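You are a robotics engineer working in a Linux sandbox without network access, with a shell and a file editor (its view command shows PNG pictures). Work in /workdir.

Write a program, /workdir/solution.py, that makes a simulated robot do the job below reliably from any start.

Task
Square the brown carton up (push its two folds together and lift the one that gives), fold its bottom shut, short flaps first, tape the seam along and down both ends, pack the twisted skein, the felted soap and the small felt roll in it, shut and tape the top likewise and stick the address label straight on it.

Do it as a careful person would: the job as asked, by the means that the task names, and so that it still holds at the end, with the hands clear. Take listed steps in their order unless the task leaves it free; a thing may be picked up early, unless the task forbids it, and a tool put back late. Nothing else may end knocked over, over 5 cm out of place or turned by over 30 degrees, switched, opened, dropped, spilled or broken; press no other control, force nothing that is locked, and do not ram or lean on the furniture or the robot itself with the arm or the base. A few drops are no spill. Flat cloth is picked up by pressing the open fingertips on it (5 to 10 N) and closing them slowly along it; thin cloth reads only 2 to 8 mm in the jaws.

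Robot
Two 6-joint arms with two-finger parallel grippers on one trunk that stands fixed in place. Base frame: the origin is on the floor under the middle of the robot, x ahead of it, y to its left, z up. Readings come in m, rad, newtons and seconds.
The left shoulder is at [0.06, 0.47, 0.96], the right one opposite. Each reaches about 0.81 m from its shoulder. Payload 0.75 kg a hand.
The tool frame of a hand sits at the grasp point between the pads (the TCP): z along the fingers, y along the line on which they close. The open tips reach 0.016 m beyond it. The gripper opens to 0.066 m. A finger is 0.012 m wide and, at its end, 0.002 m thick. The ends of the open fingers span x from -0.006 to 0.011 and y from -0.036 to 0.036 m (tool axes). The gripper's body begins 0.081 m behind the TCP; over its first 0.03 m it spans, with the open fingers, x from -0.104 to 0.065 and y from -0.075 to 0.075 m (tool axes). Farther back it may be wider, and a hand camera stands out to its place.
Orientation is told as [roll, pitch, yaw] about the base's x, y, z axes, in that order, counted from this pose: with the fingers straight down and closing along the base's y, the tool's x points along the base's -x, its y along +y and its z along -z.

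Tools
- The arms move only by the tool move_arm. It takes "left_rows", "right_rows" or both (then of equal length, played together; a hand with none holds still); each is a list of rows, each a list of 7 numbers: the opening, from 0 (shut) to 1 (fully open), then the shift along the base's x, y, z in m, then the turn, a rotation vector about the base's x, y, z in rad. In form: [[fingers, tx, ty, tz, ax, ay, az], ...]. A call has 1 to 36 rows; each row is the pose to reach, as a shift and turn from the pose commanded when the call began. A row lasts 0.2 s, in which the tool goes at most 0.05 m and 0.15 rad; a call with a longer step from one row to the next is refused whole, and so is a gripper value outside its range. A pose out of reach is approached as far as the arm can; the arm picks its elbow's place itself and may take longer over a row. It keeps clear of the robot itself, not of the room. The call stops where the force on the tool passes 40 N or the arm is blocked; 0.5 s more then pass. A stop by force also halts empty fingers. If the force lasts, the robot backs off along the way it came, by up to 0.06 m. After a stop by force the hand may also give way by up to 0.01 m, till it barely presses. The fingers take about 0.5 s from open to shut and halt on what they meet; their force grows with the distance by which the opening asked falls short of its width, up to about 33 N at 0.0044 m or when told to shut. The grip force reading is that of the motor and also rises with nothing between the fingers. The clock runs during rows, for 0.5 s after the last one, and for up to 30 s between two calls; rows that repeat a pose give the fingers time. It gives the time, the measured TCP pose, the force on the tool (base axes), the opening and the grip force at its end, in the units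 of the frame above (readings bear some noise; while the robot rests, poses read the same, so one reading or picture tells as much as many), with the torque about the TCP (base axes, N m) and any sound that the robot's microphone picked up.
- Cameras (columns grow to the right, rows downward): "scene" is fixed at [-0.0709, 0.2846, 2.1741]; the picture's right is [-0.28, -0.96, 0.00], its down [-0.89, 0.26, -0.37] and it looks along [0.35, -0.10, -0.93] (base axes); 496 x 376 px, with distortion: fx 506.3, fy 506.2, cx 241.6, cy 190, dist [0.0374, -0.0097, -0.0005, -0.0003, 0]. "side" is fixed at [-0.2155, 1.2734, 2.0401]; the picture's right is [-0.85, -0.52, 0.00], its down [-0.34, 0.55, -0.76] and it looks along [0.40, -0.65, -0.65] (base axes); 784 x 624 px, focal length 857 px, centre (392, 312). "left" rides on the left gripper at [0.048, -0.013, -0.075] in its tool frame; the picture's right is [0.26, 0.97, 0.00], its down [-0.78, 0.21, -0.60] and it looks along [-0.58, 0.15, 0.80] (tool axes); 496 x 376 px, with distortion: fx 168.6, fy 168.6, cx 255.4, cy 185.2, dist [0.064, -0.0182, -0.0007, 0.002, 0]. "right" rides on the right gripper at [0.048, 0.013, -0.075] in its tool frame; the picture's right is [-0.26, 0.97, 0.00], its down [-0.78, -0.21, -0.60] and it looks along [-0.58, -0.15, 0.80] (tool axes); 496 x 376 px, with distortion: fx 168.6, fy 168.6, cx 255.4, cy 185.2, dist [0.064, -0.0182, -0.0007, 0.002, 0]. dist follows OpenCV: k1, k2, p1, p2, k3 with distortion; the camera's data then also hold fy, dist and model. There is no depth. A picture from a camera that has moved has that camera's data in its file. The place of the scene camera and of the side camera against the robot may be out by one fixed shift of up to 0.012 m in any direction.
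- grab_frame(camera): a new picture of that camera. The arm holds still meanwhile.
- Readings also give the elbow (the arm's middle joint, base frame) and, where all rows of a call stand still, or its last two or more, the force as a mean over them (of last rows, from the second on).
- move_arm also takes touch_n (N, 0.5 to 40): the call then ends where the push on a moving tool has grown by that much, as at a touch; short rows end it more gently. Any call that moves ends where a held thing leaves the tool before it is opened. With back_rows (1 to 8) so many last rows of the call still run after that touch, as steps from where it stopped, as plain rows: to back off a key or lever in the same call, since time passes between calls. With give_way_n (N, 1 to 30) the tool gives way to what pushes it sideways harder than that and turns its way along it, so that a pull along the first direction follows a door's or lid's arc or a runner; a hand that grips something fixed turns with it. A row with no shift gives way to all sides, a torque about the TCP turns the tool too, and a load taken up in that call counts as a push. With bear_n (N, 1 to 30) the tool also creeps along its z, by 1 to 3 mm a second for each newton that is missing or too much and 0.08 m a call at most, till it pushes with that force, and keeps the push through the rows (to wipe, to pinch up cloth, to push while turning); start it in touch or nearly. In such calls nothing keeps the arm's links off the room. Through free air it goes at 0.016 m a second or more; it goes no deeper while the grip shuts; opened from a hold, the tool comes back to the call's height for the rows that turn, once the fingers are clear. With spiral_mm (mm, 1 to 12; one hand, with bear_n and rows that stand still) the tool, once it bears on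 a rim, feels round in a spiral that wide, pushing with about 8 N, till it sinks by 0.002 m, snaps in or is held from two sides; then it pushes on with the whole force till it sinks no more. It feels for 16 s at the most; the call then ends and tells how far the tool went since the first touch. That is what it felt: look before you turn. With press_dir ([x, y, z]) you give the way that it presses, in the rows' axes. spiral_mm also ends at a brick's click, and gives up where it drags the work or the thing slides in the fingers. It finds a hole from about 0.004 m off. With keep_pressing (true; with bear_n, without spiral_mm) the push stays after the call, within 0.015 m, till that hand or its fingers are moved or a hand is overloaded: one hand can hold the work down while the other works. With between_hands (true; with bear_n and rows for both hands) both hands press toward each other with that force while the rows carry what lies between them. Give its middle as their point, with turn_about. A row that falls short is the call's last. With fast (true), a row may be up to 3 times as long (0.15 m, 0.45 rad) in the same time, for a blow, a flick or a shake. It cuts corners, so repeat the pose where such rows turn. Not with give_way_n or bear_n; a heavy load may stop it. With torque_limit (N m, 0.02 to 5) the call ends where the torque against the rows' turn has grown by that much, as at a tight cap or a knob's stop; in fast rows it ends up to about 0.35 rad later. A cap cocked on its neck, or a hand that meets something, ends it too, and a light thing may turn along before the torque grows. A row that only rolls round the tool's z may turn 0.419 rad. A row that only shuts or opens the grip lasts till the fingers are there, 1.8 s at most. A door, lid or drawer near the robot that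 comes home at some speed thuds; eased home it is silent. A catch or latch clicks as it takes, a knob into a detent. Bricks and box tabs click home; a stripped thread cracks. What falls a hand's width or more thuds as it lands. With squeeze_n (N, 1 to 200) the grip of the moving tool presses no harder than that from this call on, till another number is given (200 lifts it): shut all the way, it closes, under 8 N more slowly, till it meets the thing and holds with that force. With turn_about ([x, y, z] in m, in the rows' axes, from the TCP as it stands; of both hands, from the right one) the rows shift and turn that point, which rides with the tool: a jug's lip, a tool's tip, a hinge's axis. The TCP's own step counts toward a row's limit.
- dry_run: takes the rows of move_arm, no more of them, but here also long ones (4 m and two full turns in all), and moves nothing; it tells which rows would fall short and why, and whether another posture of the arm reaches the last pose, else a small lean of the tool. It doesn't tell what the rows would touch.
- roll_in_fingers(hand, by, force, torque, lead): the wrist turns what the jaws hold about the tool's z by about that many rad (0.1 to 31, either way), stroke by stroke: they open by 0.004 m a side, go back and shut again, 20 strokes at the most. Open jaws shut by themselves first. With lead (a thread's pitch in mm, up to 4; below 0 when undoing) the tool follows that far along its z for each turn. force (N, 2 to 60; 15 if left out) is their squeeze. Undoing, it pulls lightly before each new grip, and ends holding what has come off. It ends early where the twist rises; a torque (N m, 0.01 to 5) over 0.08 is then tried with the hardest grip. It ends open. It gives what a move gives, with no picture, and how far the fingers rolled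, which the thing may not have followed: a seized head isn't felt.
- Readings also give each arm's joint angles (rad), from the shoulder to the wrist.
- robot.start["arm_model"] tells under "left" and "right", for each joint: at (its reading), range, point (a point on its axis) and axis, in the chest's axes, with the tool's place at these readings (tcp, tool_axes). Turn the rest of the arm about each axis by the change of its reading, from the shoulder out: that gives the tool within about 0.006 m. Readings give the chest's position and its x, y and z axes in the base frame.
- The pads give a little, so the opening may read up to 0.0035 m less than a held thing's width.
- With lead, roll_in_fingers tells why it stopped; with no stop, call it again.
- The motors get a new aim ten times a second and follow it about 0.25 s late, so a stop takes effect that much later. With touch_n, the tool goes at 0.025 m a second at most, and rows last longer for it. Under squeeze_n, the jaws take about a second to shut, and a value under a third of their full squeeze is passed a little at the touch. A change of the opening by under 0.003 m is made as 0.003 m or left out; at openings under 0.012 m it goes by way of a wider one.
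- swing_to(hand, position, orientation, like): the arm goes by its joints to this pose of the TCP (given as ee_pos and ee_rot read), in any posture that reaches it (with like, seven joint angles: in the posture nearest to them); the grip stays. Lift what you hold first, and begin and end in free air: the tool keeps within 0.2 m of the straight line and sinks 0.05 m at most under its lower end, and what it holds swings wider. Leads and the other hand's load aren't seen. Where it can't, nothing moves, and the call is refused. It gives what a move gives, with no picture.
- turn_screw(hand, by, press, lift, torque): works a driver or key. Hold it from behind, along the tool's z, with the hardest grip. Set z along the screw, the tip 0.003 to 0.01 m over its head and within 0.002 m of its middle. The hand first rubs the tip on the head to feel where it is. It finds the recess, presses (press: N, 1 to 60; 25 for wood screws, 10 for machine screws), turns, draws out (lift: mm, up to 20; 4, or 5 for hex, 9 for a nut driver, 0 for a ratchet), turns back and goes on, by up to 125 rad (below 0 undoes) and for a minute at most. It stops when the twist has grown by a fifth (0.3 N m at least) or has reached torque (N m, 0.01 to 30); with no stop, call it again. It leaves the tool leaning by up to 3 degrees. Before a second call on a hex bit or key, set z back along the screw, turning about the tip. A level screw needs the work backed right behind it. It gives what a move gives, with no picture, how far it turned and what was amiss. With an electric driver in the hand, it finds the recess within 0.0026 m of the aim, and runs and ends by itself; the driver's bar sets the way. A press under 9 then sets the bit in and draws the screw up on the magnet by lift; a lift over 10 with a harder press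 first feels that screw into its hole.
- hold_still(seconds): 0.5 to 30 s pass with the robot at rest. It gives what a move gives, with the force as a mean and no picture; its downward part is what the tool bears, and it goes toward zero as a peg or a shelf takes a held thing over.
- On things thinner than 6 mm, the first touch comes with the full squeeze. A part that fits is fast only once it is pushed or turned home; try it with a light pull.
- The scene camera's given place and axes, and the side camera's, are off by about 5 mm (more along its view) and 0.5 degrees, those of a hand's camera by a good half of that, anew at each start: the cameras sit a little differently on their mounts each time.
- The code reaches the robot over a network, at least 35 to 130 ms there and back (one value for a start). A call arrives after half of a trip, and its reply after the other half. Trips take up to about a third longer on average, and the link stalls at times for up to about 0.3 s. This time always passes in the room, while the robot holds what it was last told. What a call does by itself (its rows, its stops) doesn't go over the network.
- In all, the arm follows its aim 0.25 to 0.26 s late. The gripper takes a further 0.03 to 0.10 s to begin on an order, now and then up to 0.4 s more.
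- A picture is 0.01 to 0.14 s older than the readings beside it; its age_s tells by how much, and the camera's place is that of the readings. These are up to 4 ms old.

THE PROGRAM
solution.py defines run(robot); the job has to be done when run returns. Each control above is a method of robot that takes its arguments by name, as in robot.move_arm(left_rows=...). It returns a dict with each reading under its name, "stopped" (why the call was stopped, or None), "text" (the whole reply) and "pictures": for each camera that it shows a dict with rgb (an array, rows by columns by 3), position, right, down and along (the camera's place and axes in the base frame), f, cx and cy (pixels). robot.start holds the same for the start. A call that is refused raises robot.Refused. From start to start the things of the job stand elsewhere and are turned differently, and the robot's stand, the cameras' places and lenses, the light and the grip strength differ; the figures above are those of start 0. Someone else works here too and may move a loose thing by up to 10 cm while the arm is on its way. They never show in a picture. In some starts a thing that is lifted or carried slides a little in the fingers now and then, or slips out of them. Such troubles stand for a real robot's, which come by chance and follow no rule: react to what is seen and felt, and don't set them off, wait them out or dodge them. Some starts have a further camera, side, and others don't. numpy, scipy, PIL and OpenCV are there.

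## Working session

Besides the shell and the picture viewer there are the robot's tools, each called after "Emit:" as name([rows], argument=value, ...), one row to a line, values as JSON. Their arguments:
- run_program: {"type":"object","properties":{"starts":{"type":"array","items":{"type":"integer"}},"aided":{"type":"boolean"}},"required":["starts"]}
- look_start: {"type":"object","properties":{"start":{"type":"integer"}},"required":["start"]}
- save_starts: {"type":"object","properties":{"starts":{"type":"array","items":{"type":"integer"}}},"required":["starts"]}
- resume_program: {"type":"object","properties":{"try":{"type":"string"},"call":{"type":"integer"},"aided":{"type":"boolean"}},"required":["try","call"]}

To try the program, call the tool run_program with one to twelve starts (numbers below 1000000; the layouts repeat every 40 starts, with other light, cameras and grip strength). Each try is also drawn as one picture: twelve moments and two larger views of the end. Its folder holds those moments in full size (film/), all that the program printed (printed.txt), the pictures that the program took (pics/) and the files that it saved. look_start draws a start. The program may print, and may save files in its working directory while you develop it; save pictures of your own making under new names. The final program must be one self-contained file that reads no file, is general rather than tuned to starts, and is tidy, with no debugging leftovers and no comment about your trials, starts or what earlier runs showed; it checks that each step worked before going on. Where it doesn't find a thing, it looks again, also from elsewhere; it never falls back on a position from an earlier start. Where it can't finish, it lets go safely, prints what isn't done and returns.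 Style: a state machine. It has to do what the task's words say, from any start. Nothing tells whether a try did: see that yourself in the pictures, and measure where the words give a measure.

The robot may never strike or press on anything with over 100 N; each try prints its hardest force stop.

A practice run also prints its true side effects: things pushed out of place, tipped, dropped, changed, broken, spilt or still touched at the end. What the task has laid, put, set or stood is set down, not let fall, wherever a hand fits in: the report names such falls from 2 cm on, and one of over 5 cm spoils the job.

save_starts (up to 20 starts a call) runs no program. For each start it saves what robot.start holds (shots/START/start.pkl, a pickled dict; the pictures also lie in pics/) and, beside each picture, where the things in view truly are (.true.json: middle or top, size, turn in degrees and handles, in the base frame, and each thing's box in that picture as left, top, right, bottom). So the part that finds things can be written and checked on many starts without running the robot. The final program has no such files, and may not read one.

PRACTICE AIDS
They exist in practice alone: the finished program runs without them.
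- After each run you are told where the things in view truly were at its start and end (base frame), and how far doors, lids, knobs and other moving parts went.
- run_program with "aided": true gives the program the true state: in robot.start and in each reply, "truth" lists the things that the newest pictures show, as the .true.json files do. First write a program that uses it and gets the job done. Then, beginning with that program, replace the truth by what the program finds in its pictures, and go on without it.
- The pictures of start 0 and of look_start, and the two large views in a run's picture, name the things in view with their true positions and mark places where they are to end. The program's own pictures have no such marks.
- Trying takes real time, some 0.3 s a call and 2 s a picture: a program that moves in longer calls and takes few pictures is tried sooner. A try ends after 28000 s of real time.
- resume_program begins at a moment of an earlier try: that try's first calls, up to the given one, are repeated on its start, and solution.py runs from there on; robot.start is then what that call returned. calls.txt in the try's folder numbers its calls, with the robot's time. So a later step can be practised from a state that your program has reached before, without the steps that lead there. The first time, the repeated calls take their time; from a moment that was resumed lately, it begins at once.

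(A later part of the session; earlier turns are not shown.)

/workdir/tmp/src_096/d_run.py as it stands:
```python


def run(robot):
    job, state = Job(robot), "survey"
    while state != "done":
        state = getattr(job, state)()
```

```bash
cd /workdir; sed -n 451,900p dev/src/c_job.py; cat dev/src/d_run.py
```

```text
            return raised + self.swing(*raised[-1], after, [after.lift] * 3)

        grasps = [(along, -np.sign(along) * tilt, roll) for tilt in (0, 10, 20, 30, 42) for roll in (0, 180)]
        way, *_ = self.pinch(arm, RIGHT, [(0.02 * abs(abs(grasp[1]) - 20), *grasp, *grasp) for grasp in grasps], onward)
        self.go({arm: [(*pose, None, -2 * Z) for pose in way[:4]]}, step=0.012)
        carton.flaps[RIGHT] = AJAR
        if apart(after.numbers, carton.numbers) > 0.025:
            self.carry(arm, place)
        self.go({arm: (None, None, None, -4 * Z)})
        self.watch(self.hands.other(arm))

    def fold_far(self):
        """Crease the far flap so that it stays down; with the right wall held, the push also brings the walls square."""
        L, R = self.L, self.R
        self.hold(L, 0.055, self.berth(-80, 0.02))
        carton = self.carton
        seam, left = heading(carton.yaw), heading(carton.yaw + 90)
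        corner = level(carton.crease(RIGHT)[0], carton.crease(FAR)[0][2]) + 0.107 * seam
        outside = np.dot(carton.on_flap(FAR, min(0.0, carton.flaps[FAR]), 0.05) - corner, seam) + 0.035
        lever = np.clip(-0.0065 * carton.numbers[3], 0.05, 0.1)

        def fold(tilt):
            path = ((-outside - 0.01, lever, 0.11), (-outside, lever, 0.05), (0, lever, 0.05), (0.024, lever, 0.044),
                    (0.042, lever, 0.026), (0.046, lever, 0), (0.046, lever, -0.006), (0.042, 0.1, -0.008), (0.042, 0.1, -0.028))
            return [tip_at(corner + (0.036 - inside) * seam + across * left + z * Z, lean(carton.yaw + 90, tilt), 1)
                    for inside, across, z in path]

        way = fold(*self.hands.enter(R, [(0.02 * tilt, tilt) for tilt in (6, 12, 18, 26)], fold, ["carton"]))
        self.go({R: way[1]}, free=True)
        self.go({R: way[2:]}, step=0.01)
        self.go({R: [(R.aim[0] + 0.002 * seam, None, grip) for grip in (0.8, 0.6, 0.4, 0.2)]})
        self.hands.jaws([R], 0)
        self.hands.jaws([R], 1)
        self.go({R: (R.aim[0] + 0.13 * Z - 0.02 * left,)}, step=0.02)
        carton.numbers[:4], carton.flaps[FAR] = (*(corner - 0.107 * seam + 0.072 * left)[:2], carton.yaw, 0), 92
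        self.let_go(L)
        return self.inspect((48, 24, 24, 24))

    def fold_near(self):
        """One finger of the left hand folds the near flap and keeps it down; the other one backs the left wall."""
        L, R = self.L, self.R
        if self.carton.flaps[RIGHT] <= HALF_SHUT:
            self.hold(R, -0.025, self.taping_berth())
        carton = self.carton
        seam, left, axes = heading(carton.yaw), heading(carton.yaw + 90), lean(carton.yaw, 35)
        angles = np.linspace(min(0.0, carton.flaps[NEAR]), 102, 9)
        way = [tip_at(carton.on_flap(NEAR, angle, 0.05, 0.003) + 0.077 * left, axes, 1, 2.5 * (cos(angle) * seam - sin(angle) * Z))
               for angle in angles]
        self.hands.travel({L: (way[0][0] + 0.04 * Z - 0.05 * seam, axes, 1)})
        self.go({L: (way[0][0] - 0.03 * seam,)}, free=True)
        self.go({L: way + [(way[-1][0] - 0.033 * (1 - grip) * left, None, grip) for grip in (0.85, 0.7, 0.55, 0.44)],
                 R: [(None, None, None, -2 * cos(angle) * seam - 4 * Z) for angle in (*angles, 90)]}, step=0.01)
        carton.flaps[NEAR] = 100
        self.let_go(R)
        self.watch(R, doubt=(0, 24, 0, 24))
        if norm(L.tip - carton.on_flap(NEAR, 100, 0.05) - 0.0585 * left) > 0.02:
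            raise Trouble("the near flap has not gone down")
        return "fold_right"

    def fold_right(self):
        """Fold the right long flap over the short ones, pushing against the left hand."""
        L, R, carton = self.L, self.R, self.carton
        inward, angles = carton.crease(RIGHT)[2], np.linspace(min(0.0, carton.flaps[RIGHT]), 90, 10)

        def push(skew, tilt, roll):
            axes = lean(azimuth(inward) + skew, tilt, roll)
            shift = -0.038 * heading(carton.yaw) - 0.034 * axes[:, 1] * np.sign(axes[2, 1])
            arc = [tip_at(carton.on_flap(RIGHT, angle, ramp(angle, 45, 90, 0.056, 0.045), 0.004) + shift, axes, 1,
                          5 * cos(angle) * inward - np.interp(angle, [0, 45, 90], [2, 5, 12]) * Z) for angle in angles]
            return [(arc[0][0] - 0.05 * inward + 0.02 * Z, axes, 1), (arc[0][0] - 0.03 * inward, axes)] + arc

        options = [(0.02 * abs(skew) + 0.02 * abs(tilt - 45), skew, tilt, roll) for skew in (0, 12, 24) for tilt in (35, 45, 55) for roll in (90, -90)]
        way = push(*self.hands.enter(R, options, push))
        self.go({R: way[1]}, free=True)
        self.go({R: way[2:], L: [(None, None, None, -4.5 * cos(angle) * inward - 2.5 * Z) for angle in angles]}, step=0.012)
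        carton.flaps[RIGHT] = 90
        self.watch(doubt=(0, 12, 0, 48))
        if carton.flaps[RIGHT] < SHUT - 5:
            raise Trouble("the right flap has not gone down")
        return "fold_left"

    def fold_left(self):
        """Fold the left long flap, and hold both long flaps down with the left hand."""
        L, R, carton = self.L, self.R, self.carton
        inward, axes = carton.crease(LEFT)[2], lean(carton.yaw, 35)

        def straddle(angle):
            grip = ramp(angle, 60, 90, 1, 0.8)
            point = carton.on_flap(LEFT, angle, ramp(angle, 0, 90, 0.055, 0.048), 0.0025) - 0.07 * heading(carton.yaw)
            return tip_at(point + 0.033 * grip * inward, axes, grip,
                          ramp(angle, 0, 20, 0, 6) * cos(angle) * inward - np.interp(angle, [0, 60, 90], [0, 6, 16]) * Z)

        way = [straddle(angle) for angle in (0, 10, 20, 30, 45, 55, 65, 75, 85, 90) if angle > min(carton.flaps[LEFT], 90) - 15]
        if carton.flaps[LEFT] > HALF_SHUT:
            self.hands.travel({L: (way[0][0] + 0.04 * Z, axes, 1)})
        else:
            self.go({L: [(L.aim[0] + 0.025 * Z - 0.004 * inward, None, None, NONE), (L.aim[0] + 0.05 * Z - 0.006 * inward, axes, 1)]}, step=0.015)
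        self.go({L: way}, step=0.01)
        self.go({R: [(R.p + 0.03 * Z, None, None, NONE), (R.p + 0.08 * Z + 0.06 * inward,)]})
        carton.flaps[:] = 90
        self.watch(R, doubt=(0, 24, 0, 24))
        if np.mean(carton.flaps[[LEFT, RIGHT]]) < SHUT - 5:
            raise Trouble("the long flaps have not gone down")
        return "take_gun"

    # ------------------------------------------------------------ taping

    def to_handle(self, tilt, skew):
        """The way down to the tape gun's handle."""
        place = self.places["gun"]
        p, axes = level(place, TABLE + 0.029) + rot(Z, place[2]) @ HANDLE, lean(place[2] + skew, tilt, 180)
        return [(p + 0.13 * Z, axes), (p + 0.04 * Z, axes), (p, axes)]

    def seat_cost(self, seat):
        return self.R.rate(self.taping(seat))[0]

    def take_gun(self):
        R = self.R
        options = [(self.seat_cost(gun_seat(tilt)) + 0.04 * abs(skew), tilt, skew) for tilt in range(20, 41, 5) for skew in (-6, -3, 0, 3, 6)]
        way = self.reach_for(R, "gun", options, self.to_handle)
        self.go({R: (*way[1], 1)}, free=True)
        self.go({R: way[2]}, step=0.012)
        self.hands.jaws([R], 0)
        if not 0.018 < R.width < 0.026:
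            self.let_go(R)
            return "take_gun"
        self.taken(R, "gun", way)
        self.go({R: (*way[0], None, GUN_WEIGHT)}, step=0.015)
        return "right_gun"

    def right_gun(self):
        """A gun that has sagged in the fingers shortens the reach: it is set right against the carton's side."""
        R, right = self.R, heading(self.carton.yaw - 90)
        best = min(map(gun_seat, range(20, 46, 5)), key=self.seat_cost)

        def way(x, pitch):
            poses = [(self.gun_pose(seat, x, z, pitch), off) for seat, z, off in
                     ((self.seat, 0.04, 0.14), (self.seat, -0.025, 0.125), (self.seat, -0.025, 0.103), (best, -0.025, 0.1), (best, -0.02, 0.125), (best, 0.05, 0.125))]
            return [(p + off * right, *more) for (p, *more), off in poses]

        options = [(3 * abs(x - 0.04), x, pitch) for x in (0.0, 0.04, 0.08) for pitch in (-70, -90, -110, -130)]
        self.seat_gun()
        for _ in range(3):
            if self.seat_cost(self.seat) > self.seat_cost(best) + 0.7 and self.seat[1][2, 0] > best[1][2, 0] + 0.07:
                self.go({R: way(*self.hands.enter(R, options, way))}, step=0.012, swing=0.06)
                self.seat_gun()
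        return "tape"

    def seat_gun(self):
        """Look how the gun sits in the right hand."""
        (origin, axes), share = find_held_gun(self.eyes.look(self.R), self.R.p, self.R.R)
        if share < 0.55:
            raise Trouble("the tape gun is not in the hand")
        self.seat = origin, axes
        self.R.load = np.array([(*(origin + axes @ part), radius) for part, radius in
                                ((HUB, 0.058), (ROLLER - 0.02 * X, 0.035), (HANDLE - 0.09 * X, 0.018))])

    @property
    def roller(self):
        return self.seat[0] + self.seat[1] @ ROLLER

    def gun_pose(self, seat, x, z, pitch, forward=0.0, down=0.0):
        seam = heading(self.carton.yaw)
        nose, side = sin(pitch) * Z - cos(pitch) * seam, np.cross(seam, Z)
        axes = np.column_stack([nose, np.cross(side, nose), side]) @ seat[1].T
        return self.carton.top + x * seam + z * Z - axes @ (seat[0] + seat[1] @ ROLLER), axes, None, GUN_WEIGHT + forward * seam - down * Z

    def taping(self, seat):
        return [self.gun_pose(seat, *point) for point in sum(UP_THE_WALL + ONTO_THE_TOP + ALONG_THE_TOP + DOWN_THE_WALL, [])]

    def roll_tape(self, stretches):
        """Gives the number of rips heard: the tape rips every few centimetres while it unrolls."""
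        self.hands.heard = ""
        for stretch in stretches:
            self.seat_gun()
            self.go({self.R: [self.gun_pose(self.seat, *point) for point in stretch]}, step=0.007)
            self.R.steer(heading(self.carton.yaw + 90), self.roller)
        return self.hands.heard.count("rip")

    def steady(self):
        """Press the shut carton down with the left hand, beside the seam."""
        inward = self.carton.crease(LEFT)[2]

        def press(roll):
            point, axes = self.carton.top - 0.047 * inward + 0.015 * heading(self.carton.yaw), lean(azimuth(inward), 45, roll)
            return [tip_at(point + 0.05 * Z - 0.02 * inward, axes, 0, NONE), tip_at(point + 0.012 * Z, axes), tip_at(point, axes, 0, -12 * Z)]

        way = press(*self.hands.enter(self.L, [(0.0, roll) for roll in (90, -90)], press))
        self.go({self.L: way[1]}, free=True)
        self.go({self.L: way[2]}, step=0.006)

    def tape(self):
        """Roll tape up the far wall, along the seam and down the near wall, and tear it off over the blade.

        The left hand holds the flaps down till the tape does, and then steps aside.
        """
        L, R, left = self.L, self.R, heading(self.carton.yaw + 90)
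        self.hands.enter(R, [(0.0,)], lambda: self.taping(self.seat), ["carton", "hand"])
        laid = self.roll_tape(UP_THE_WALL + ONTO_THE_TOP) >= 3
        if laid and L.grip:
            self.go({L: [(L.p + 0.04 * Z, None, None, NONE), (L.p + 0.05 * Z + 0.1 * left,)]}, step=0.02)
            self.steady()
        laid = laid and self.roll_tape(ALONG_THE_TOP) >= 4 and self.roll_tape(DOWN_THE_WALL) >= 1
        x, _, z = (R.p + R.R @ self.roller - self.carton.top) @ rot(Z, self.carton.yaw)
        pitch = ramp(x, -0.12, 0.12, -130, -95)
        self.go({R: [self.gun_pose(self.seat, 1.3 * x, z + up, pitch) for up in (0.015, 0.15)]}, step=0.02)
        if not laid or "snap" not in self.hands.heard:
            return "right_gun"
        self.go({L: [(L.p + 0.03 * Z, None, None, NONE), (L.p + 0.06 * Z + 0.08 * left, None, 1)]}, step=0.02)
        return "put_gun"

    def put_gun(self):
        self.seat_gun()
        self.put_back(self.R)
        return "check_tape"

    def check_tape(self):
        """Look at the seam and at both end walls; where tape is missing, another strip is laid."""
        carton = self.carton
        self.watch(self.L, self.R, doubt=(0, 48, 0, 48))
        self.hands.travel({arm: self.lookout(arm, carton.top - 0.04 * Z, bearing, 33, 0.26) for arm, bearing in ((self.L, 125), (self.R, 62))})
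        shown = carton.tape_shown(self.eyes.look_all())
        if (shown[np.isfinite(shown)] < 0.22).any():
            return "fold_left"
        self.taped.add(carton.pose)
        carton.flaps[:] = 90
        return self.next_step()

    # ------------------------------------------------------------ turning the carton over

    def tip_over(self):
        """Take the carton between both hands and turn it onto its far end."""
        carton, after = self.carton, Carton("on end", *self.berth(0, 0.05))

        def turned(arm, spin, slant):
            inward = heading(carton.yaw - 90 * arm.side)
            axes = rot(heading(carton.yaw + 90), -spin) @ lean(azimuth(inward), 90 - slant)
            p = tip_at(carton.middle - 0.05 * heading(carton.yaw) - 0.0735 * inward + 0.009 * Z, axes)[0]
            poses = self.swing(p, axes, after, (0.138, 0.162, 0.176, 0.179, 0.171, 0.153, 0.125), -1)
            pushes = [10 * heading(yaw - 90 * arm.side) for yaw in np.linspace(carton.yaw, after.yaw, len(poses))]
            end, last, out = poses[-1][0] - 0.019 * Z, poses[-1][1], -unit(pushes[-1])
            return ([(p - 0.05 * inward + 0.05 * Z, axes, 0.7, NONE), (p - 0.025 * inward, axes), (p - 0.003 * inward, axes), (p, axes, 0.7, pushes[0])]
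                    + [(*pose, None, push) for pose, push in zip(poses, pushes)]
                    + [(end, last), (end, last, None, NONE), (end + 0.03 * out, last), (end + 0.05 * out + 0.07 * Z, last)])

        ways, options = {}, [(0.03 * abs(slant - 7), spin, slant) for spin in (30, 45, 65, 85) for slant in (3, 7, 12)]
        for arm in (self.L, self.R):
            ways[arm] = turned(arm, *self.hands.enter(arm, options, lambda *chosen: turned(arm, *chosen), ["carton", "hand"]))
        self.confirm()
        self.go({arm: way[1] for arm, way in ways.items()}, free=True)
        self.expect(after)
        for part, step in ((slice(2, 4), 0.01), (slice(4, -4), 0.02), (slice(-4, -1), 0.008), (slice(-1, None), 0.03)):
            self.go({arm: way[part] for arm, way in ways.items()}, step=step)
        return self.inspect((24, 24, 24, 24))

    def set_upright(self):
        """Take the left flap and stand the carton on its taped bottom."""
        goals = {yaw: Carton("upright", *self.berth(yaw, ramp(self.front, 0.28, 0.38, 0.04, 0.09))) for yaw in (-20, -10, 0, 10)}

        def onward(p, R, yaw):
            return self.swing(p, R, goals[yaw], (0.109, 0.135, 0.145, 0.142, 0.13, 0.112, 0.088, 0.052))

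        options = [(0.01 * abs(tilt - 40) + 0.01 * abs(yaw + 20), 0.015, -tilt, roll, yaw)
                   for tilt in (20, 30, 40) for roll in (0, 180) for yaw in goals]
        way, yaw = self.pinch(self.L, LEFT, options, onward)
        self.set_down(self.L, way, goals[yaw])
        self.let_go(self.L)
        return self.inspect((24, 24, 24, 24))

    # ------------------------------------------------------------ packing

    def both_sides(self, way_for):
        """Lead each hand along its way for the long flap on its side, both at once, so that their pushes cancel."""
        ways, options = {}, [(0.01 * abs(tilt - 15), tilt, roll) for tilt in (5, 15, 25, 35, 45) for roll in (0, 180)]
        for arm, flap in ((self.L, LEFT), (self.R, RIGHT)):
            ways[arm] = way_for(flap, *self.hands.enter(arm, options, lambda *chosen: way_for(flap, *chosen), ["carton", "hand"]))
        self.confirm()
        self.go({arm: way[1] for arm, way in ways.items()}, free=True)
        self.go({arm: way[2:-1] for arm, way in ways.items()}, step=0.01)
        self.go({arm: way[-1] for arm, way in ways.items()})

    def spread(self):
        """Bend both long flaps outward, so that a hand fits between them, or else a short flap."""
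        carton, limit = self.carton, -80 if self.to_pack else -20

        def bend(flap, tilt, roll):
            inward = carton.crease(flap)[2]
            axes = rot(np.cross(inward, Z), 20) @ lean(carton.yaw, tilt, roll)
            finger = 0.033 * axes[:, 1] * np.sign(axes[:, 1] @ inward)
            arc = [tip_at(carton.on_flap(flap, angle, 0.046, -0.002) - finger, axes, 1, 6 * (sin(angle) * Z - cos(angle) * inward))
                   for angle in np.linspace(carton.flaps[flap], limit, 7)]
            return ([(arc[0][0] + 0.02 * inward + z * Z, axes, 1, NONE) for z in (0.07, 0)] + arc
                    + [(arc[-1][0] + 0.09 * Z, axes, 1, NONE)])

        self.both_sides(bend)
        carton.flaps[[LEFT, RIGHT]] = limit / 2
        return self.inspect((0, 48, 0, 48))

    def look_inside(self):
        """Note which things lie in the carton."""
        carton = self.carton
        self.hands.travel({self.L: tip_at(carton.middle + 0.15 * Z - 0.01 * heading(carton.yaw), lean(carton.yaw - 10, 14, 180), 1)})
        view = self.eyes.look(self.L)
        floor = level(carton.middle, TABLE + 0.035) + np.array([rot(Z, carton.yaw) @ vec(x, y, 0) for x in np.linspace(-0.1, 0.1, 41)
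                                                                for y in np.linspace(-0.065, 0.065, 27)])
        self.packed |= {name for name in ITEMS if (view.shows(PARTS[name][0][0], floor) > 0).sum() > 15}

    def pick(self):
        """Take up the next thing that is not in the carton."""
        self.look_inside()
        if not self.to_pack:
            return self.inspect((24, 24, 24, 24))
        L, name = self.L, self.to_pack[0]
        width = SIZES[name][1]

        def take(turned, tilt):
            place, grip = self.places[name], min(1.0, (width + 0.022) / JAWS)
            return [tip_at(level(place, TABLE + z), lean(place[2] + turned, tilt), grip, NONE) for z in (0.11, 0.05, 0.007)]

        way = self.reach_for(L, name, [(0.03 * abs(tilt - 4), turned, tilt) for turned in (0, 180) for tilt in (-8, 4, 14)], take)
        self.go({L: way[1]}, free=True)
        self.hands.settle(L, within=0.002)
        self.go({L: way[2]}, step=0.01)
        self.hands.jaws([L], 0)
        if not width - 0.014 < L.width < width + 0.005:
            self.hands.jaws([L], 1)
            self.go({L: way[0]})
            return "pick"
        self.taken(L, name, way)
        L.load = np.array([(k * (SIZES[name][0] / 2 - 0.015), 0, 0.004, 0.028) for k in (-1, 0, 1)])
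        self.go({L: way[0][:2]}, step=0.015)
        return "stow"

    def stow(self):
        """Lay the thing into the carton: two go side by side, the third in the groove between them."""
        L, carton, name = self.L, self.carton, self.L.holds
        along, aside, high = ITEMS[name]
        bed, seam = level(carton.middle) + rot(Z, carton.yaw) @ vec(along, aside, 0), heading(carton.yaw)
        shaft = [tip_at(bed + k * (0.007 + along) * -seam + z * Z, rot(seam, 410 * aside * slant) @ lean(carton.yaw, tilt))
                 for k, z, slant, tilt in ((1, 0.215, 0, 22), (1, 0.14, 0, 14), (1, 0.09, 1, 10), (0, high + 0.01, 1, 2), (0, high, 1, 2))]
        self.hands.travel({L: shaft[0]})
        self.confirm()
        self.go({L: shaft[1:3]}, step=0.02, free=True)
        self.go({L: shaft[3:]}, step=0.012)
        self.hands.lower(L, high - 0.015)
        self.hands.jaws([L], min(1.0, (SIZES[name][1] + 0.009) / JAWS))
        self.go({L: [(L.aim[0] + 0.035 * Z,)] + shaft[2::-1]}, step=0.015)
        return "pick"

    def gather(self):
        """Bend both long flaps in, so that they spring back upright."""
        carton = self.carton

        def bend(flap, tilt, roll):
            inward = carton.crease(flap)[2]
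            axes = rot(np.cross(inward, Z), 24) @ lean(carton.yaw, tilt, roll)
            arc = [tip_at(carton.on_flap(flap, angle, 0.048, 0.004) + min(0.0, 0.03 * sin(angle)) * inward, axes, 0, 4 * inward)
                   for angle in np.linspace(carton.flaps[flap], -8 - 0.55 * carton.flaps[flap], 7)]
            return ([(arc[0][0] - 0.015 * inward + z * Z, axes, 0, NONE) for z in (0.07, 0)] + arc
                    + [(arc[-1][0] - 0.05 * inward, axes, 0, NONE), (arc[-1][0] - 0.06 * inward + 0.07 * Z, axes)])

        self.both_sides(bend)
        carton.flaps[[LEFT, RIGHT]] = AJAR
        return self.inspect((0, 48, 0, 48))

    # ------------------------------------------------------------ labelling

    def laying(self, toward, axes):
        """The way that sets the hanging end of the label on the carton and lowers the rest after it."""
        end = self.carton.top + 0.052 * heading(toward) - 0.024 * heading(self.carton.yaw + 90)
        return [tip_at(end - 0.092 * cos(angle) * heading(toward) + (0.095 * sin(angle) + up) * Z, rot(Z, toward) @ axes)
                for angle, up in ((45, 0.035), (45, 0), (30, 0), (15, 0), (4, 0))]

    def label_on_top(self):
        """The place of the label on the carton, if it lies there."""
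        views = [self.eyes.look(arm) for arm in (self.L, self.R) if not arm.holds] + [self.eyes.look()]
        place, score = spot("label", views, self.carton.top, 0.06, self.carton.top[2] - PARTS["label"][0][1])
        return place if score > 0.5 and not self.R.holds else None

    def take_label(self):
        """Pinch the label's free edge and peel it off the dispenser."""
        R = self.R
        if R.holds:
            return "stick_label"

        def peel(skew, roll, turned):
            place, axes = self.places["label"], lean(0, 55, roll) @ rot(Y, skew)
            edge, back = level(place, TABLE + 0.081) - 0.044 * heading(place[2]), -rot(Z, place[2]) @ unit(level(axes[:, 2], 0) + 0.3 * X)
            way = [tip_at(edge + far * back + up * Z, rot(Z, place[2]) @ axes) for far, up in ((0.06, 0.05), (0.04, 0), (0, 0), (0.01, 0.09))]
            return way + self.laying(self.carton.yaw + turned, axes)

        options = [(0.0003 * skew ** 2, skew, roll, turned) for skew in range(-60, 61, 15) for roll in (90, -90) for turned in (0, 180)]
        way = self.reach_for(R, "label", options, peel)
        self.go({R: (*way[1][:2], 0.7)}, free=True)
        self.hands.settle(R)
        self.go({R: way[2]}, step=0.008)
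        self.hands.settle(R, within=0.002)
        self.hands.jaws([R], 0)
        R.holds, R.load, self.label_grip = "label", np.array([(0, 0, 0.075, 0.05)]), rot(Z, -self.places["label"][2]) @ R.R
        self.go({R: way[3]}, step=0.008)
        return "stick_label"

    def dab(self, point, tilt, roll):
        """The way of the left fingertips down onto a point of the carton's top and up again."""
        return [tip_at(point + z * Z, lean(self.carton.yaw - 90, tilt, roll), 0.6, push * Z) for z, push in ((0.025, 0), (0, -6), (0.025, 0))]

    def reach_top(self, point):
        options = [(0.02 * tilt, tilt, roll) for tilt in (15, 25, 35, 45) for roll in (0, 180)]
        return self.hands.enter(self.L, options, lambda *pose: self.dab(point, *pose))

    def stick_label(self):
        """Lay the label along the seam, and hold it down while the right fingers slide off it."""
        L, R, carton = self.L, self.R, self.carton
        toward, = self.hands.enter(R, [(0.0, carton.yaw + turned) for turned in (0, 180)], lambda toward: self.laying(toward, self.label_grip))
        ahead, left = heading(toward), heading(carton.yaw + 90)
        self.hands.settle(R)
        self.confirm()
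        self.go({R: self.laying(toward, self.label_grip)[1:]}, step=0.006)
        point = carton.top + 0.022 * ahead - 0.014 * left
        way = self.dab(point, *self.reach_top(point))
        self.go({L: way[1]}, step=0.005)
        self.hands.jaws([R], 0.15)
        self.go({R: (R.aim[0] - 0.04 * ahead,)}, step=0.004)
        self.go({R: (R.aim[0] - 0.02 * ahead - 0.08 * left + 0.05 * Z,), L: way[2]})
        return self.inspect(np.zeros(4))

    def press_label(self):
        """Press the label on all over, and see that it lies straight."""
        L, place = self.L, self.label_on_top()
        if place is not None:
            points = [level(place, self.carton.top[2]) + rot(Z, place[2]) @ vec(x, y, 0)
                      for x, y in ((-0.025, 0.02), (-0.025, -0.02), (0.025, -0.02), (0.025, 0.02))]
            pose = self.reach_top(points[0])
            self.go({L: [step for point in points for step in self.dab(point, *pose)]}, step=0.008)
        self.watch(L, self.R, doubt=np.zeros(4))
        place = self.label_on_top()
        if place is None:
            return "take_label"
        self.labelled = abs(wrap(place[2] - self.carton.yaw, 180)) < 8
        return "done" if self.labelled else "give_up"


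def run(robot):
    job, state = Job(robot), "survey"
    while state != "done":
        state = job.step(state)
```

```bash
cd /workdir; cat dev/src/z_dbg.py; cat dev/mk.sh dev/ed.py dev/lg.sh; ls dev; ls runs | tail -20
```

```text
# ---------------------------------------------------------------- development aids
import pickle, time, os, glob, traceback, json
np.set_printoptions(precision=3, suppress=True, linewidth=200)
CFG = json.load(open("/workdir/tmp/cfg.json"))
LOG = open("log.txt", "w")
def log(*a):
    print(*a, file=LOG, flush=True)
def say(*a):
    print(*a); log(*a)
class Spy:
    Refused = Exception
    def __init__(self, robot):
        self.robot, self.start, self.n, self.truth, self.last, self.Refused = robot, robot.start, 0, {}, robot.start, robot.Refused
    def move_arm(self, **k):
        self.n += 1; self.last = self.robot.move_arm(**k); r = self.last["stopped"]
        if r: (log if "as much as was asked" in r or "left the tool" in r and not (JOB[0].R.holds or "left hand" in r) else say)(f"  STOP {self.n}", r[8:90])
        for line in self.last["text"].split("\n"):
            if "out of reach" in line: log("  FAR", line[:10], line[58:260])
        return self.last
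    def swing_to(self, **k):
        self.n += 1; self.last = self.robot.swing_to(**k); log(f" [{self.n} flip {k['hand']}]", self.last["stopped"]); return self.last
    def grab_frame(self, **k):
        self.n += 1; r = self.robot.grab_frame(**k)
        self.truth.update({t["name"]: {**t, "n": self.n} for t in r.get("truth", [])}); return r
    def __getstate__(self):
        return {k: v for k, v in self.__dict__.items() if k in ("n", "truth")}
    def fresh(self, age=3):
        return {k: t for k, t in self.truth.items() if t["n"] > self.n - age}
_row = Arm.row
def row(self, p, R, gain):
    miss = self.ik(p, R)[1]
    if miss > 0.002:
        self.missed = max(getattr(self, "missed", 0), miss)
    return _row(self, p, R, gain)
Arm.row = row
_go = Hands.go
SHORTS = {"left bottom flap": "lb", "right bottom flap": "rb", "front bottom flap": "fb", "back bottom flap": "bb", "left top flap": "lt", "right top flap": "rt", "front top flap": "ft", "back top flap": "bt", "left wall": "W", "right wall": "W", "back wall": "Wb"}
def peek(hands, cams=None):
    spy = hands.robot; cams = cams or CFG.get("cams", ["scene"]); n0 = spy.n
    for c in cams: spy.grab_frame(camera=c)
    T = spy.fresh(len(cams)); c = T.get("brown carton"); spy.n = n0
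    for t in T.values(): t["n"] = n0 - 10
    A = {SHORTS[k[13:]]: round(t["now"], 1) for k, t in T.items() if k[13:] in SHORTS}
    out = " ".join(f"{k}{v}" for k, v in sorted(A.items()) if v) + (f" c {c['centre']} {c['yaw']:.0f} t{c.get('tilt')}" if c else "")
    for name in CFG.get("things", []):
        t = T.get(NAMES[name]); out += f" {name} {t['centre']} {t['yaw']:.0f} t{t.get('tilt')}" if t else ""
    t, job = T.get("teal tape gun"), JOB[0]
    if t and c and hands.R.holds == "gun" and job.seat:
        G = hands.R.R @ job.seat[1]; a, b = unit(G @ vec(-0.093, -0.018, 0)), unit(np.subtract(t["handles"][0], t["centre"]))
        G = turn(np.cross(a, b)) @ G; r = t["centre"] + G @ ROLLER; mid, yaw = true_middle(T, job.carton); e = heading(yaw)
        out += f" ROLLER {(1000 * vec((r - mid) @ e, (r - mid) @ heading(yaw + 90), r[2] - job.carton.top[2])).round()} psi {wrap(math.degrees(math.atan2(G[2, 0], -G[:, 0] @ e)) + 180) - 180:.0f} err {((hands.R.p + hands.R.R @ job.roller - r) * 1000).round()} boxerr {((job.carton.middle - mid) * 1000).round()[:2]} {job.carton.yaw - yaw:.0f}"
    log("      ", out); return T
JOB = [None]
def true_middle(T, carton):
    c, e = np.array(T["brown carton"]["centre"]), heading(T["brown carton"]["yaw"])
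    n = np.cross(Z, e); n *= np.sign(n @ (carton.middle - c))
    return c + 0.072 * n, carton.yaw + wrap(T["brown carton"]["yaw"] - carton.yaw, 180)
def go(self, ways, *a, **k):
    import sys
    f = sys._getframe(1); where = f"{f.f_code.co_name}:{f.f_lineno}"
    if f.f_code.co_name in CFG.get("peek", []):
        ways = {x: [w] if isinstance(w, tuple) else list(w) for x, w in ways.items()}; n = max(map(len, ways.values())); m = CFG.get("every", 1)
        for i in range(0, n, m):
            go1(self, {x: w[min(i, len(w) - 1):i + m] for x, w in ways.items()}, where, *a, **{**k, "free": k.get("free") and i + m >= n}); peek(self)
    else:
        go1(self, ways, where, *a, **k)
def go1(self, ways, where, *a, **k):
    n = len(self.heard)
    r = None
    try:
        _go(self, ways, *a, **k)
    except Stopped as ex:
        r = ex
    log(f" [{self.robot.n} {self.robot.last['time_s']:.0f}s {where}]", *(f"{x.name[0]} {x.tip} e{((x.p - x.aim[0]) * 1000).round().astype(int)} r{np.degrees(norm(rotvec(x.R @ x.aim[1].T))):.0f} F{x.force.round().astype(int)} w{x.width}" for x in ways))
    for x in ways:
        if getattr(x, "missed", 0):
            (say if x.missed > 0.008 else log)(f"  REACH {where} {x.name} short {x.missed:.3f} to {x.aim[0]} q {x.aim_q.round(2)}"); x.missed = 0.0
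        if norm(x.q - x.aim_q) > 0.5:
            say(f"  OFF {self.robot.n} {where} {x.name} q {x.q.round(2)} aim {x.aim_q.round(2)}")
    if self.heard[n:]:
        log("   heard", self.heard[n:][:200])
    if r:
        log("  ^ raised in", where); raise r
Hands.go = go
_choose = Hands.choose
def choose(self, arm, *a, **k):
    r = _choose(self, arm, *a, **k); (say if r[2] > 2.5 else log)(f"  choose {arm.name}", [round(float(v), 3) for v in r[0]], r[1].round(1), f"{r[2]:.2f}"); return r
Hands.choose = choose
SPY = [None]
def dump(tag, views, *more):
    pickle.dump(([(v.rgb, v.camera, v.position, v.axes, v.K, v.dist, v.gain) for v in views], SPY[0].fresh(len(views)), *more), open(f"{tag}{SPY[0].n:03d}.pkl", "wb"))
def carton_error(c, numbers, T):
    k = Carton(c.pose, 0, 0, 0); k.numbers = numbers; out = []
    for f in range(4):
        m = k.crease(f)[0]
        t = min((t for n, t in T.items() if n.endswith("flap")), key=lambda t: norm(m - t["pivot"]), default=None)
        out.append("?" if not t or norm(m - t["pivot"]) > 0.045 else f"{'{:.0f},{:.0f},{:.0f}'.format(*((m - t['pivot']) * 1000))}@{numbers[4 + f]:.0f}/{t['now']:.0f}")
    return " ".join(out)
_fit = Carton.fit
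def fit(self, views, span, doubt):
    t0 = time.process_time(); numbers, share = _fit(self, views, span, doubt)
    dump("fit", views, self.pose, self.numbers.copy(), span, doubt, numbers)
    (say if (CFG.get("fits") or share < 0.66) and self.pose != "lying" else log)(f"  fit {SPY[0].n} {self.pose} {numbers[0]:.3f} {numbers[1]:.3f} {numbers[2]:.0f} sh{numbers[3]:.0f} q{share:.2f}", carton_error(self, numbers, SPY[0].fresh()), f"{time.process_time() - t0:.0f}s")
    return numbers, share
Carton.fit = fit
_find_flat = find_flat
def find_flat(views, *a):
    p, share = _find_flat(views, *a); t = SPY[0].fresh(len(views)).get("brown carton")
    log("  flat", p, f"{share:.2f}", t and (t["centre"], t["yaw"])); return p, share
NAMES = dict(skein='twisted skein', roll='small felt roll', soap='felted soap', gun='teal tape gun', label='address label')
_spot = spot
_tape_shown = Carton.tape_shown
def tape_shown(self, views):
    r = _tape_shown(self, views); dump("tape", views, self.pose, self.numbers); (log if r.min() > 0.25 else say)("  tape", r.round(2)); return r
Carton.tape_shown = tape_shown
_init = Trouble.__init__
def init(self, *a):
    _init(self, *a); log("  TROUBLE", *a)
Trouble.__init__ = init
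_watch = Job.watch
def watch(self, *a, **k):
    _watch(self, *a, **k); c = self.carton
    if len(a) < 2: log("  tips", *(((x.tip - c.top) @ rot(Z, c.yaw) * 1000).round() for x in (self.L, self.R) if x not in a))
Job.watch = watch
def spot(name, views, *a, **k):
    p, score = _spot(name, views, *a, **k); t = SPY[0].fresh(len(views) * 2).get(NAMES[name])
    if len(views) < 5: dump("spot", views, name, a, p)
    log("  spot", name, p, f"{score:.2f}", t and f"err {((p[:2] - t['centre'][:2]) * 1000).round()} {wrap(p[2] - t['yaw'] - 90 * (name == 'label'), 180):.0f}"); return p, score
_held = find_held_gun
def find_held_gun(view, p, R):
    seat, share = _held(view, p, R)
    log(f"  held {np.degrees(np.arctan2(seat[1][2, 0], seat[1][0, 0])):.0f} roller {(seat[0] + seat[1] @ ROLLER)} q{share:.2f}"); return seat, share
def key(r):
    return np.r_[r["left_ee_pos"], r["right_ee_pos"], r["left_ee_rot"], r["right_ee_rot"], r["time_s"] * 0.002]
def run(robot):
    spy = SPY[0] = Spy(robot); job, state = Job(spy), "survey"; JOB[0] = job
    if robot.start["time_s"] > 1:
        f = min(sorted(glob.glob("/workdir/runs/*/state*.key"), reverse=True), key=lambda f: round(norm(np.loadtxt(f) - key(robot.start)), 3))
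        state, old = unpack(open(f[:-3] + "pkl", "rb").read()); print("resumed", f[14:], state, f"{norm(np.loadtxt(f) - key(robot.start)):.3f}")
        if norm(np.loadtxt(f) - key(robot.start)) > 0.05: return
        state = CFG.get("as", {}).get(state, state)
        spy.n, spy.truth = old.hands.robot.n, old.hands.robot.truth; old.hands.robot = spy
        for x in (old.L, old.R): x.__dict__.setdefault("way_back", None)
        if "taped" not in old.__dict__: old.taped = set(CFG.get("taped", []))
        old.go = old.hands.go; old.hands.heard = ''; job.__dict__.update(old.__dict__)
    trail, seen = [], {}
    try:
        while state != "done":
            open(f"state{spy.n:03d}.pkl", "wb").write(pack((state, job))); np.savetxt(f"state{spy.n:03d}.key", key(spy.last))
            log("==", state, spy.n); trail.append(f"{state.replace('fold_', '')}@{spy.n}"); seen[state] = seen.get(state, 0) + 1
            if not hasattr(job, state) or seen[state] > CFG.get('max', 5) or state == CFG.get("stop") and seen[state] >= CFG.get("nth", 1) and len(trail) > 1:
                break
            state = job.step(state)
    except Exception:
        say("".join(traceback.format_exc().splitlines(True)[-4:]))
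    print(" ".join(trail), "->", state)
import io
CLASSES = dict(Job=Job, Hands=Hands, Arm=Arm, Eyes=Eyes, Carton=Carton, Spy=Spy)
def pack(x):
    class P(pickle.Pickler):
        def persistent_id(self, o):
            return o.__name__ if isinstance(o, type) and o in CLASSES.values() else None
    go_, x[1].go = x[1].go, None
    b = io.BytesIO(); P(b).dump(x); x[1].go = go_; return b.getvalue()
def unpack(b):
    class U(pickle.Unpickler):
        def persistent_load(self, i):
            return CLASSES[i]
    return U(io.BytesIO(b)).load()
_roll_tape = Job.roll_tape
def roll_tape(self, st):
    n = _roll_tape(self, st); log(f" rips{n}"); return n
Job.roll_tape = roll_tape
#!/bin/bash
# usage: mk.sh '{"stop":"state"}' [extra.py]  builds the debug program;  mk.sh final   builds the plain one
cd /workdir/dev/src
if [ "$1" = final ]; then cat a_base.py b_eyes.py c_job.py d_run.py > /workdir/solution.py
else echo "$1" > /workdir/tmp/cfg.json; cat a_base.py b_eyes.py c_job.py d_run.py z_dbg.py $2 > /workdir/solution.py; fi
python3 -m py_compile /workdir/solution.py
def sub(name, *pairs):
    path = "/workdir/dev/src/" + {"a": "a_base.py", "b": "b_eyes.py", "c": "c_job.py", "d": "d_run.py", "z": "z_dbg.py"}[name]
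    s = open(path).read()
    for a, b in zip(pairs[::2], pairs[1::2]):
        if "…" in a:
            x, y = a.split("…"); assert s.count(x) == 1, (s.count(x), x); i = s.index(x); j = s.index(y, i + len(x)) + len(y); s = s[:i] + b + s[j:]
        else:
            assert s.count(a) == 1, (s.count(a), a); s = s.replace(a, b)
    open(path, "w").write(s)
#!/bin/bash
# lg.sh run from to : log between calls
awk -v a=$2 -v b=$3 '/^== /{n=$3} n>=a && n<b' /workdir/runs/$1/log.txt | sed 's/  */ /g; s/\[ /[/g; s/ \]/]/g' | cut -c1-${4:-170}
ba.py
ba2.py
ba3.py
base.py
c_job_planB.py
cam.py
dbg.py
draw.py
e1.py
e10.py
e11.py
e12.py
e13.py
e14.py
e15.py
e16.py
e17.py
e18.py
e19.py
e2.py
e20.py
e21.py
e22.py
e23.py
e24.py
e25.py
e26.py
e27.py
e28.py
e29.py
e3.py
e30.py
e31.py
e32.py
e33.py
e34.py
e35.py
e36.py
e37.py
e4.py
e5.py
e6.py
e7.py
e8.py
e9.py
ed.py
edge.py
faces.py
fitkp.py
fitkp2.py
gunlib.py
lay.py
lay2.py
lf.py
lg.sh
mk.sh
mont.py
o1.py
o2.py
o3.py
o4.py
o5.py
o6.py
o7.py
o8.py
off.py
plog.py
reach1.py
reach2.py
reach3.py
sim.py
src
steps1.py
088_start0
089_start0
090_start0
091_start0
092_start0
093_start0
094_start1
094_start2
094_start3
094_start4
094_start5
094_start6
095_start2
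096_start1
097_start0
098_start2
098_start4
098_start5
098_start6
099_start5
```

```bash
cd /workdir; cat dev/faces.py; ls runs/*/fit*.pkl | wc -l; for r in runs/09*; do echo $r $(ls $r/fit*.pkl 2>/dev/null | wc -l); done | tr '\n' ';'; du -sh runs; df -h /workdir | tail -1; cat dev/sim.py | head -60
```

```text
"""usage: faces.py dump.pkl ... : rectified far wall, top, near wall per view"""
exec(open('/workdir/dev/off.py').read())
def load(f):
    vs, T, *more = pickle.load(open(f, 'rb')); views = []
    for rgb, cam, pos, axes, K, dist, gain in vs:
        v = View(dict(rgb=rgb, position=pos, right=axes[:, 0], down=axes[:, 1], along=axes[:, 2], f=K[0, 0], fy=K[1, 1], cx=K[0, 2], cy=K[1, 2], dist=dist), cam, None, gain); views.append(v)
    return views, T, more
def unfolded(c, v):
    s = np.arange(-0.21, 0.21, 0.001); y = np.arange(-0.08, 0.08, 0.001)
    P = np.stack(np.broadcast_arrays(np.clip(s, -0.109, 0.109)[None], -y[:, None], -np.maximum(np.abs(s) - 0.109, 0)[None]), -1) @ rot(Z, c.yaw).T + c.top
    px = v.project(P).astype(np.float32); im = cv2.remap(v.rgb, px[..., 0], px[..., 1], cv2.INTER_LINEAR)
    loc = (v.position - c.top) @ rot(Z, c.yaw)
    if loc[0] < 0.115: im[:, s > 0.109] = 0
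    if loc[0] > -0.115: im[:, s < -0.109] = 0
    for t in (-0.159, -0.139, 0.139, 0.159): im[:6, np.abs(s - t) < 0.0006] = 255
    return im
if __name__ == "__main__":
    rows = []
    for f in sys.argv[1:]:
        views, T, more = load(f); c = Carton(more[0], 0, 0, 0); c.numbers = more[-1]
        rows.append(np.hstack([unfolded(c, v) for v in views]))
    Image.fromarray(np.vstack(rows)).save('/workdir/tmp/a.png')
415
runs/090_start0 9;runs/091_start0 2;runs/092_start0 8;runs/093_start0 0;runs/094_start1 7;runs/094_start2 7;runs/094_start3 17;runs/094_start4 11;runs/094_start5 7;runs/094_start6 9;runs/095_start2 0;runs/096_start1 1;runs/097_start0 0;runs/098_start2 58;runs/098_start4 32;runs/098_start5 53;runs/098_start6 62;runs/099_start5 8;1.6G	runs
/dev/vda        252G  3.2G   78G   4% /
"""Kinematic stand-in for the robot: follows commands exactly, no pictures."""
exec(open('/workdir/dev/off.py').read()); exec(open('/workdir/dev/src/c_job.py').read())
np.set_printoptions(precision=2)
OUT = []
def _go(self, ways, step=0.03, swing=0.11, **k):
    ways = {arm: [way] if isinstance(way, tuple) else list(way) for arm, way in ways.items()}
    rows = self.fill(ways, {arm: (*arm.aim, arm.grip, arm.push) for arm in ways}, step, swing)
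    who = sys._getframe(1).f_code.co_name; miss = {a: 0 for a in ways}; hit = 0; sing = {a: 9 for a in ways}; room = 0
    for i in range(len(next(iter(rows.values())))):
        for arm in ways:
            p, A, arm.grip, arm.push = rows[arm][i]; miss[arm] = max(miss[arm], arm.ik(p, A)[1]); arm.row(p, A, 5); arm.p, arm.R = arm.aim; arm.q = arm.aim_q; sing[arm] = min(sing[arm], abs(arm.q[4]))
            room = max(room, overlap(arm.balls(*arm.aim), self.solid['table'] + self.solid['stand']), overlap(arm.balls(*arm.aim, 0), self.solid['stand']))
        hit = max(hit, overlap(self.L.balls(*self.L.aim), self.R.blocks()))
    for arm in ways:
        if miss[arm] > 0.004: OUT.append(f"!{who} {arm.name[0]} short {miss[arm]:.3f}")
        if sing[arm] < 0.15: OUT.append(f'!{who} {arm.name[0]} sing {sing[arm]:.2f}')
    if room > 0: OUT.append(f'!{who} room {room:.3f}')
    if hit > 0.004: OUT.append(f"!{who} hands {hit:.3f}")
Hands.go = _go
_choose = Hands.choose
def choose(self, arm, *a, **k):
    r = _choose(self, arm, *a, **k); OUT.append(f"{arm.name[0]}{[round(float(v), 3) if abs(v) < 1 and v else int(v) for v in r[0]]}{r[2]:.1f}".replace(" ", "")); return r
Hands.choose = choose
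WIDTH = [0.003]
_jaws = Hands.jaws
def jaws(self, arms, grip, push=None):
    _jaws(self, arms, grip, push)
    for a in arms: a.width = max(grip * JAWS, WIDTH[0])
Hands.jaws = jaws
def watch(self, *arms, **k):
    if arms: self.hands.travel({arm: self.lookout(arm, self.carton.middle) for arm in arms})
    self.solid["carton"] = self.carton.blocks()
Job.watch = watch
Job.locate = lambda *a, **k: True
Job.stands_still = lambda *a, **k: True
NAMES = dict(skein='twisted skein', roll='small felt roll', soap='felted soap', gun='teal tape gun', label='address label')
def make(s):
    job = Job(Fake(pickle.load(open(f'/workdir/shots/{s}/start.pkl', 'rb')))); T = lay.things(s)
    job.front = T['leaflet']['centre'][0] - 0.385 if 'leaflet' in T else 0.3
    job.solid["back"] = [between((job.front + 0.35, -0.02, 0), (1, 0.7, 1.04)), between((job.front + 0.49, -1, 0), (1, 1, 1.1))]
    for k, n in NAMES.items():
        if n in T: job.note(k, vec(*T[n]['centre'][:2], T[n]['yaw'] + 90 * (k == 'label')))
        else: job.solid[k] = []
    OUT.clear(); JOB[0] = job; return job

def flip(self, arm, q):
    arm.aim, arm.aim_q = arm.pose(q), q; arm.p, arm.R = arm.aim; OUT.append("flip" + arm.name[0])
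Hands.flip = flip
TILT = [0]; JOB = [None]
def find_held_gun(*a):
    return (gun_seat(TILT[0]) if TILT[0] else JOB[0].seat), 1
Eyes.look = lambda *a: None
_rt = Job.roll_tape
def rt(self, st):
    _rt(self, st); self.hands.heard = "snap"; return 9
Job.roll_tape = rt
```

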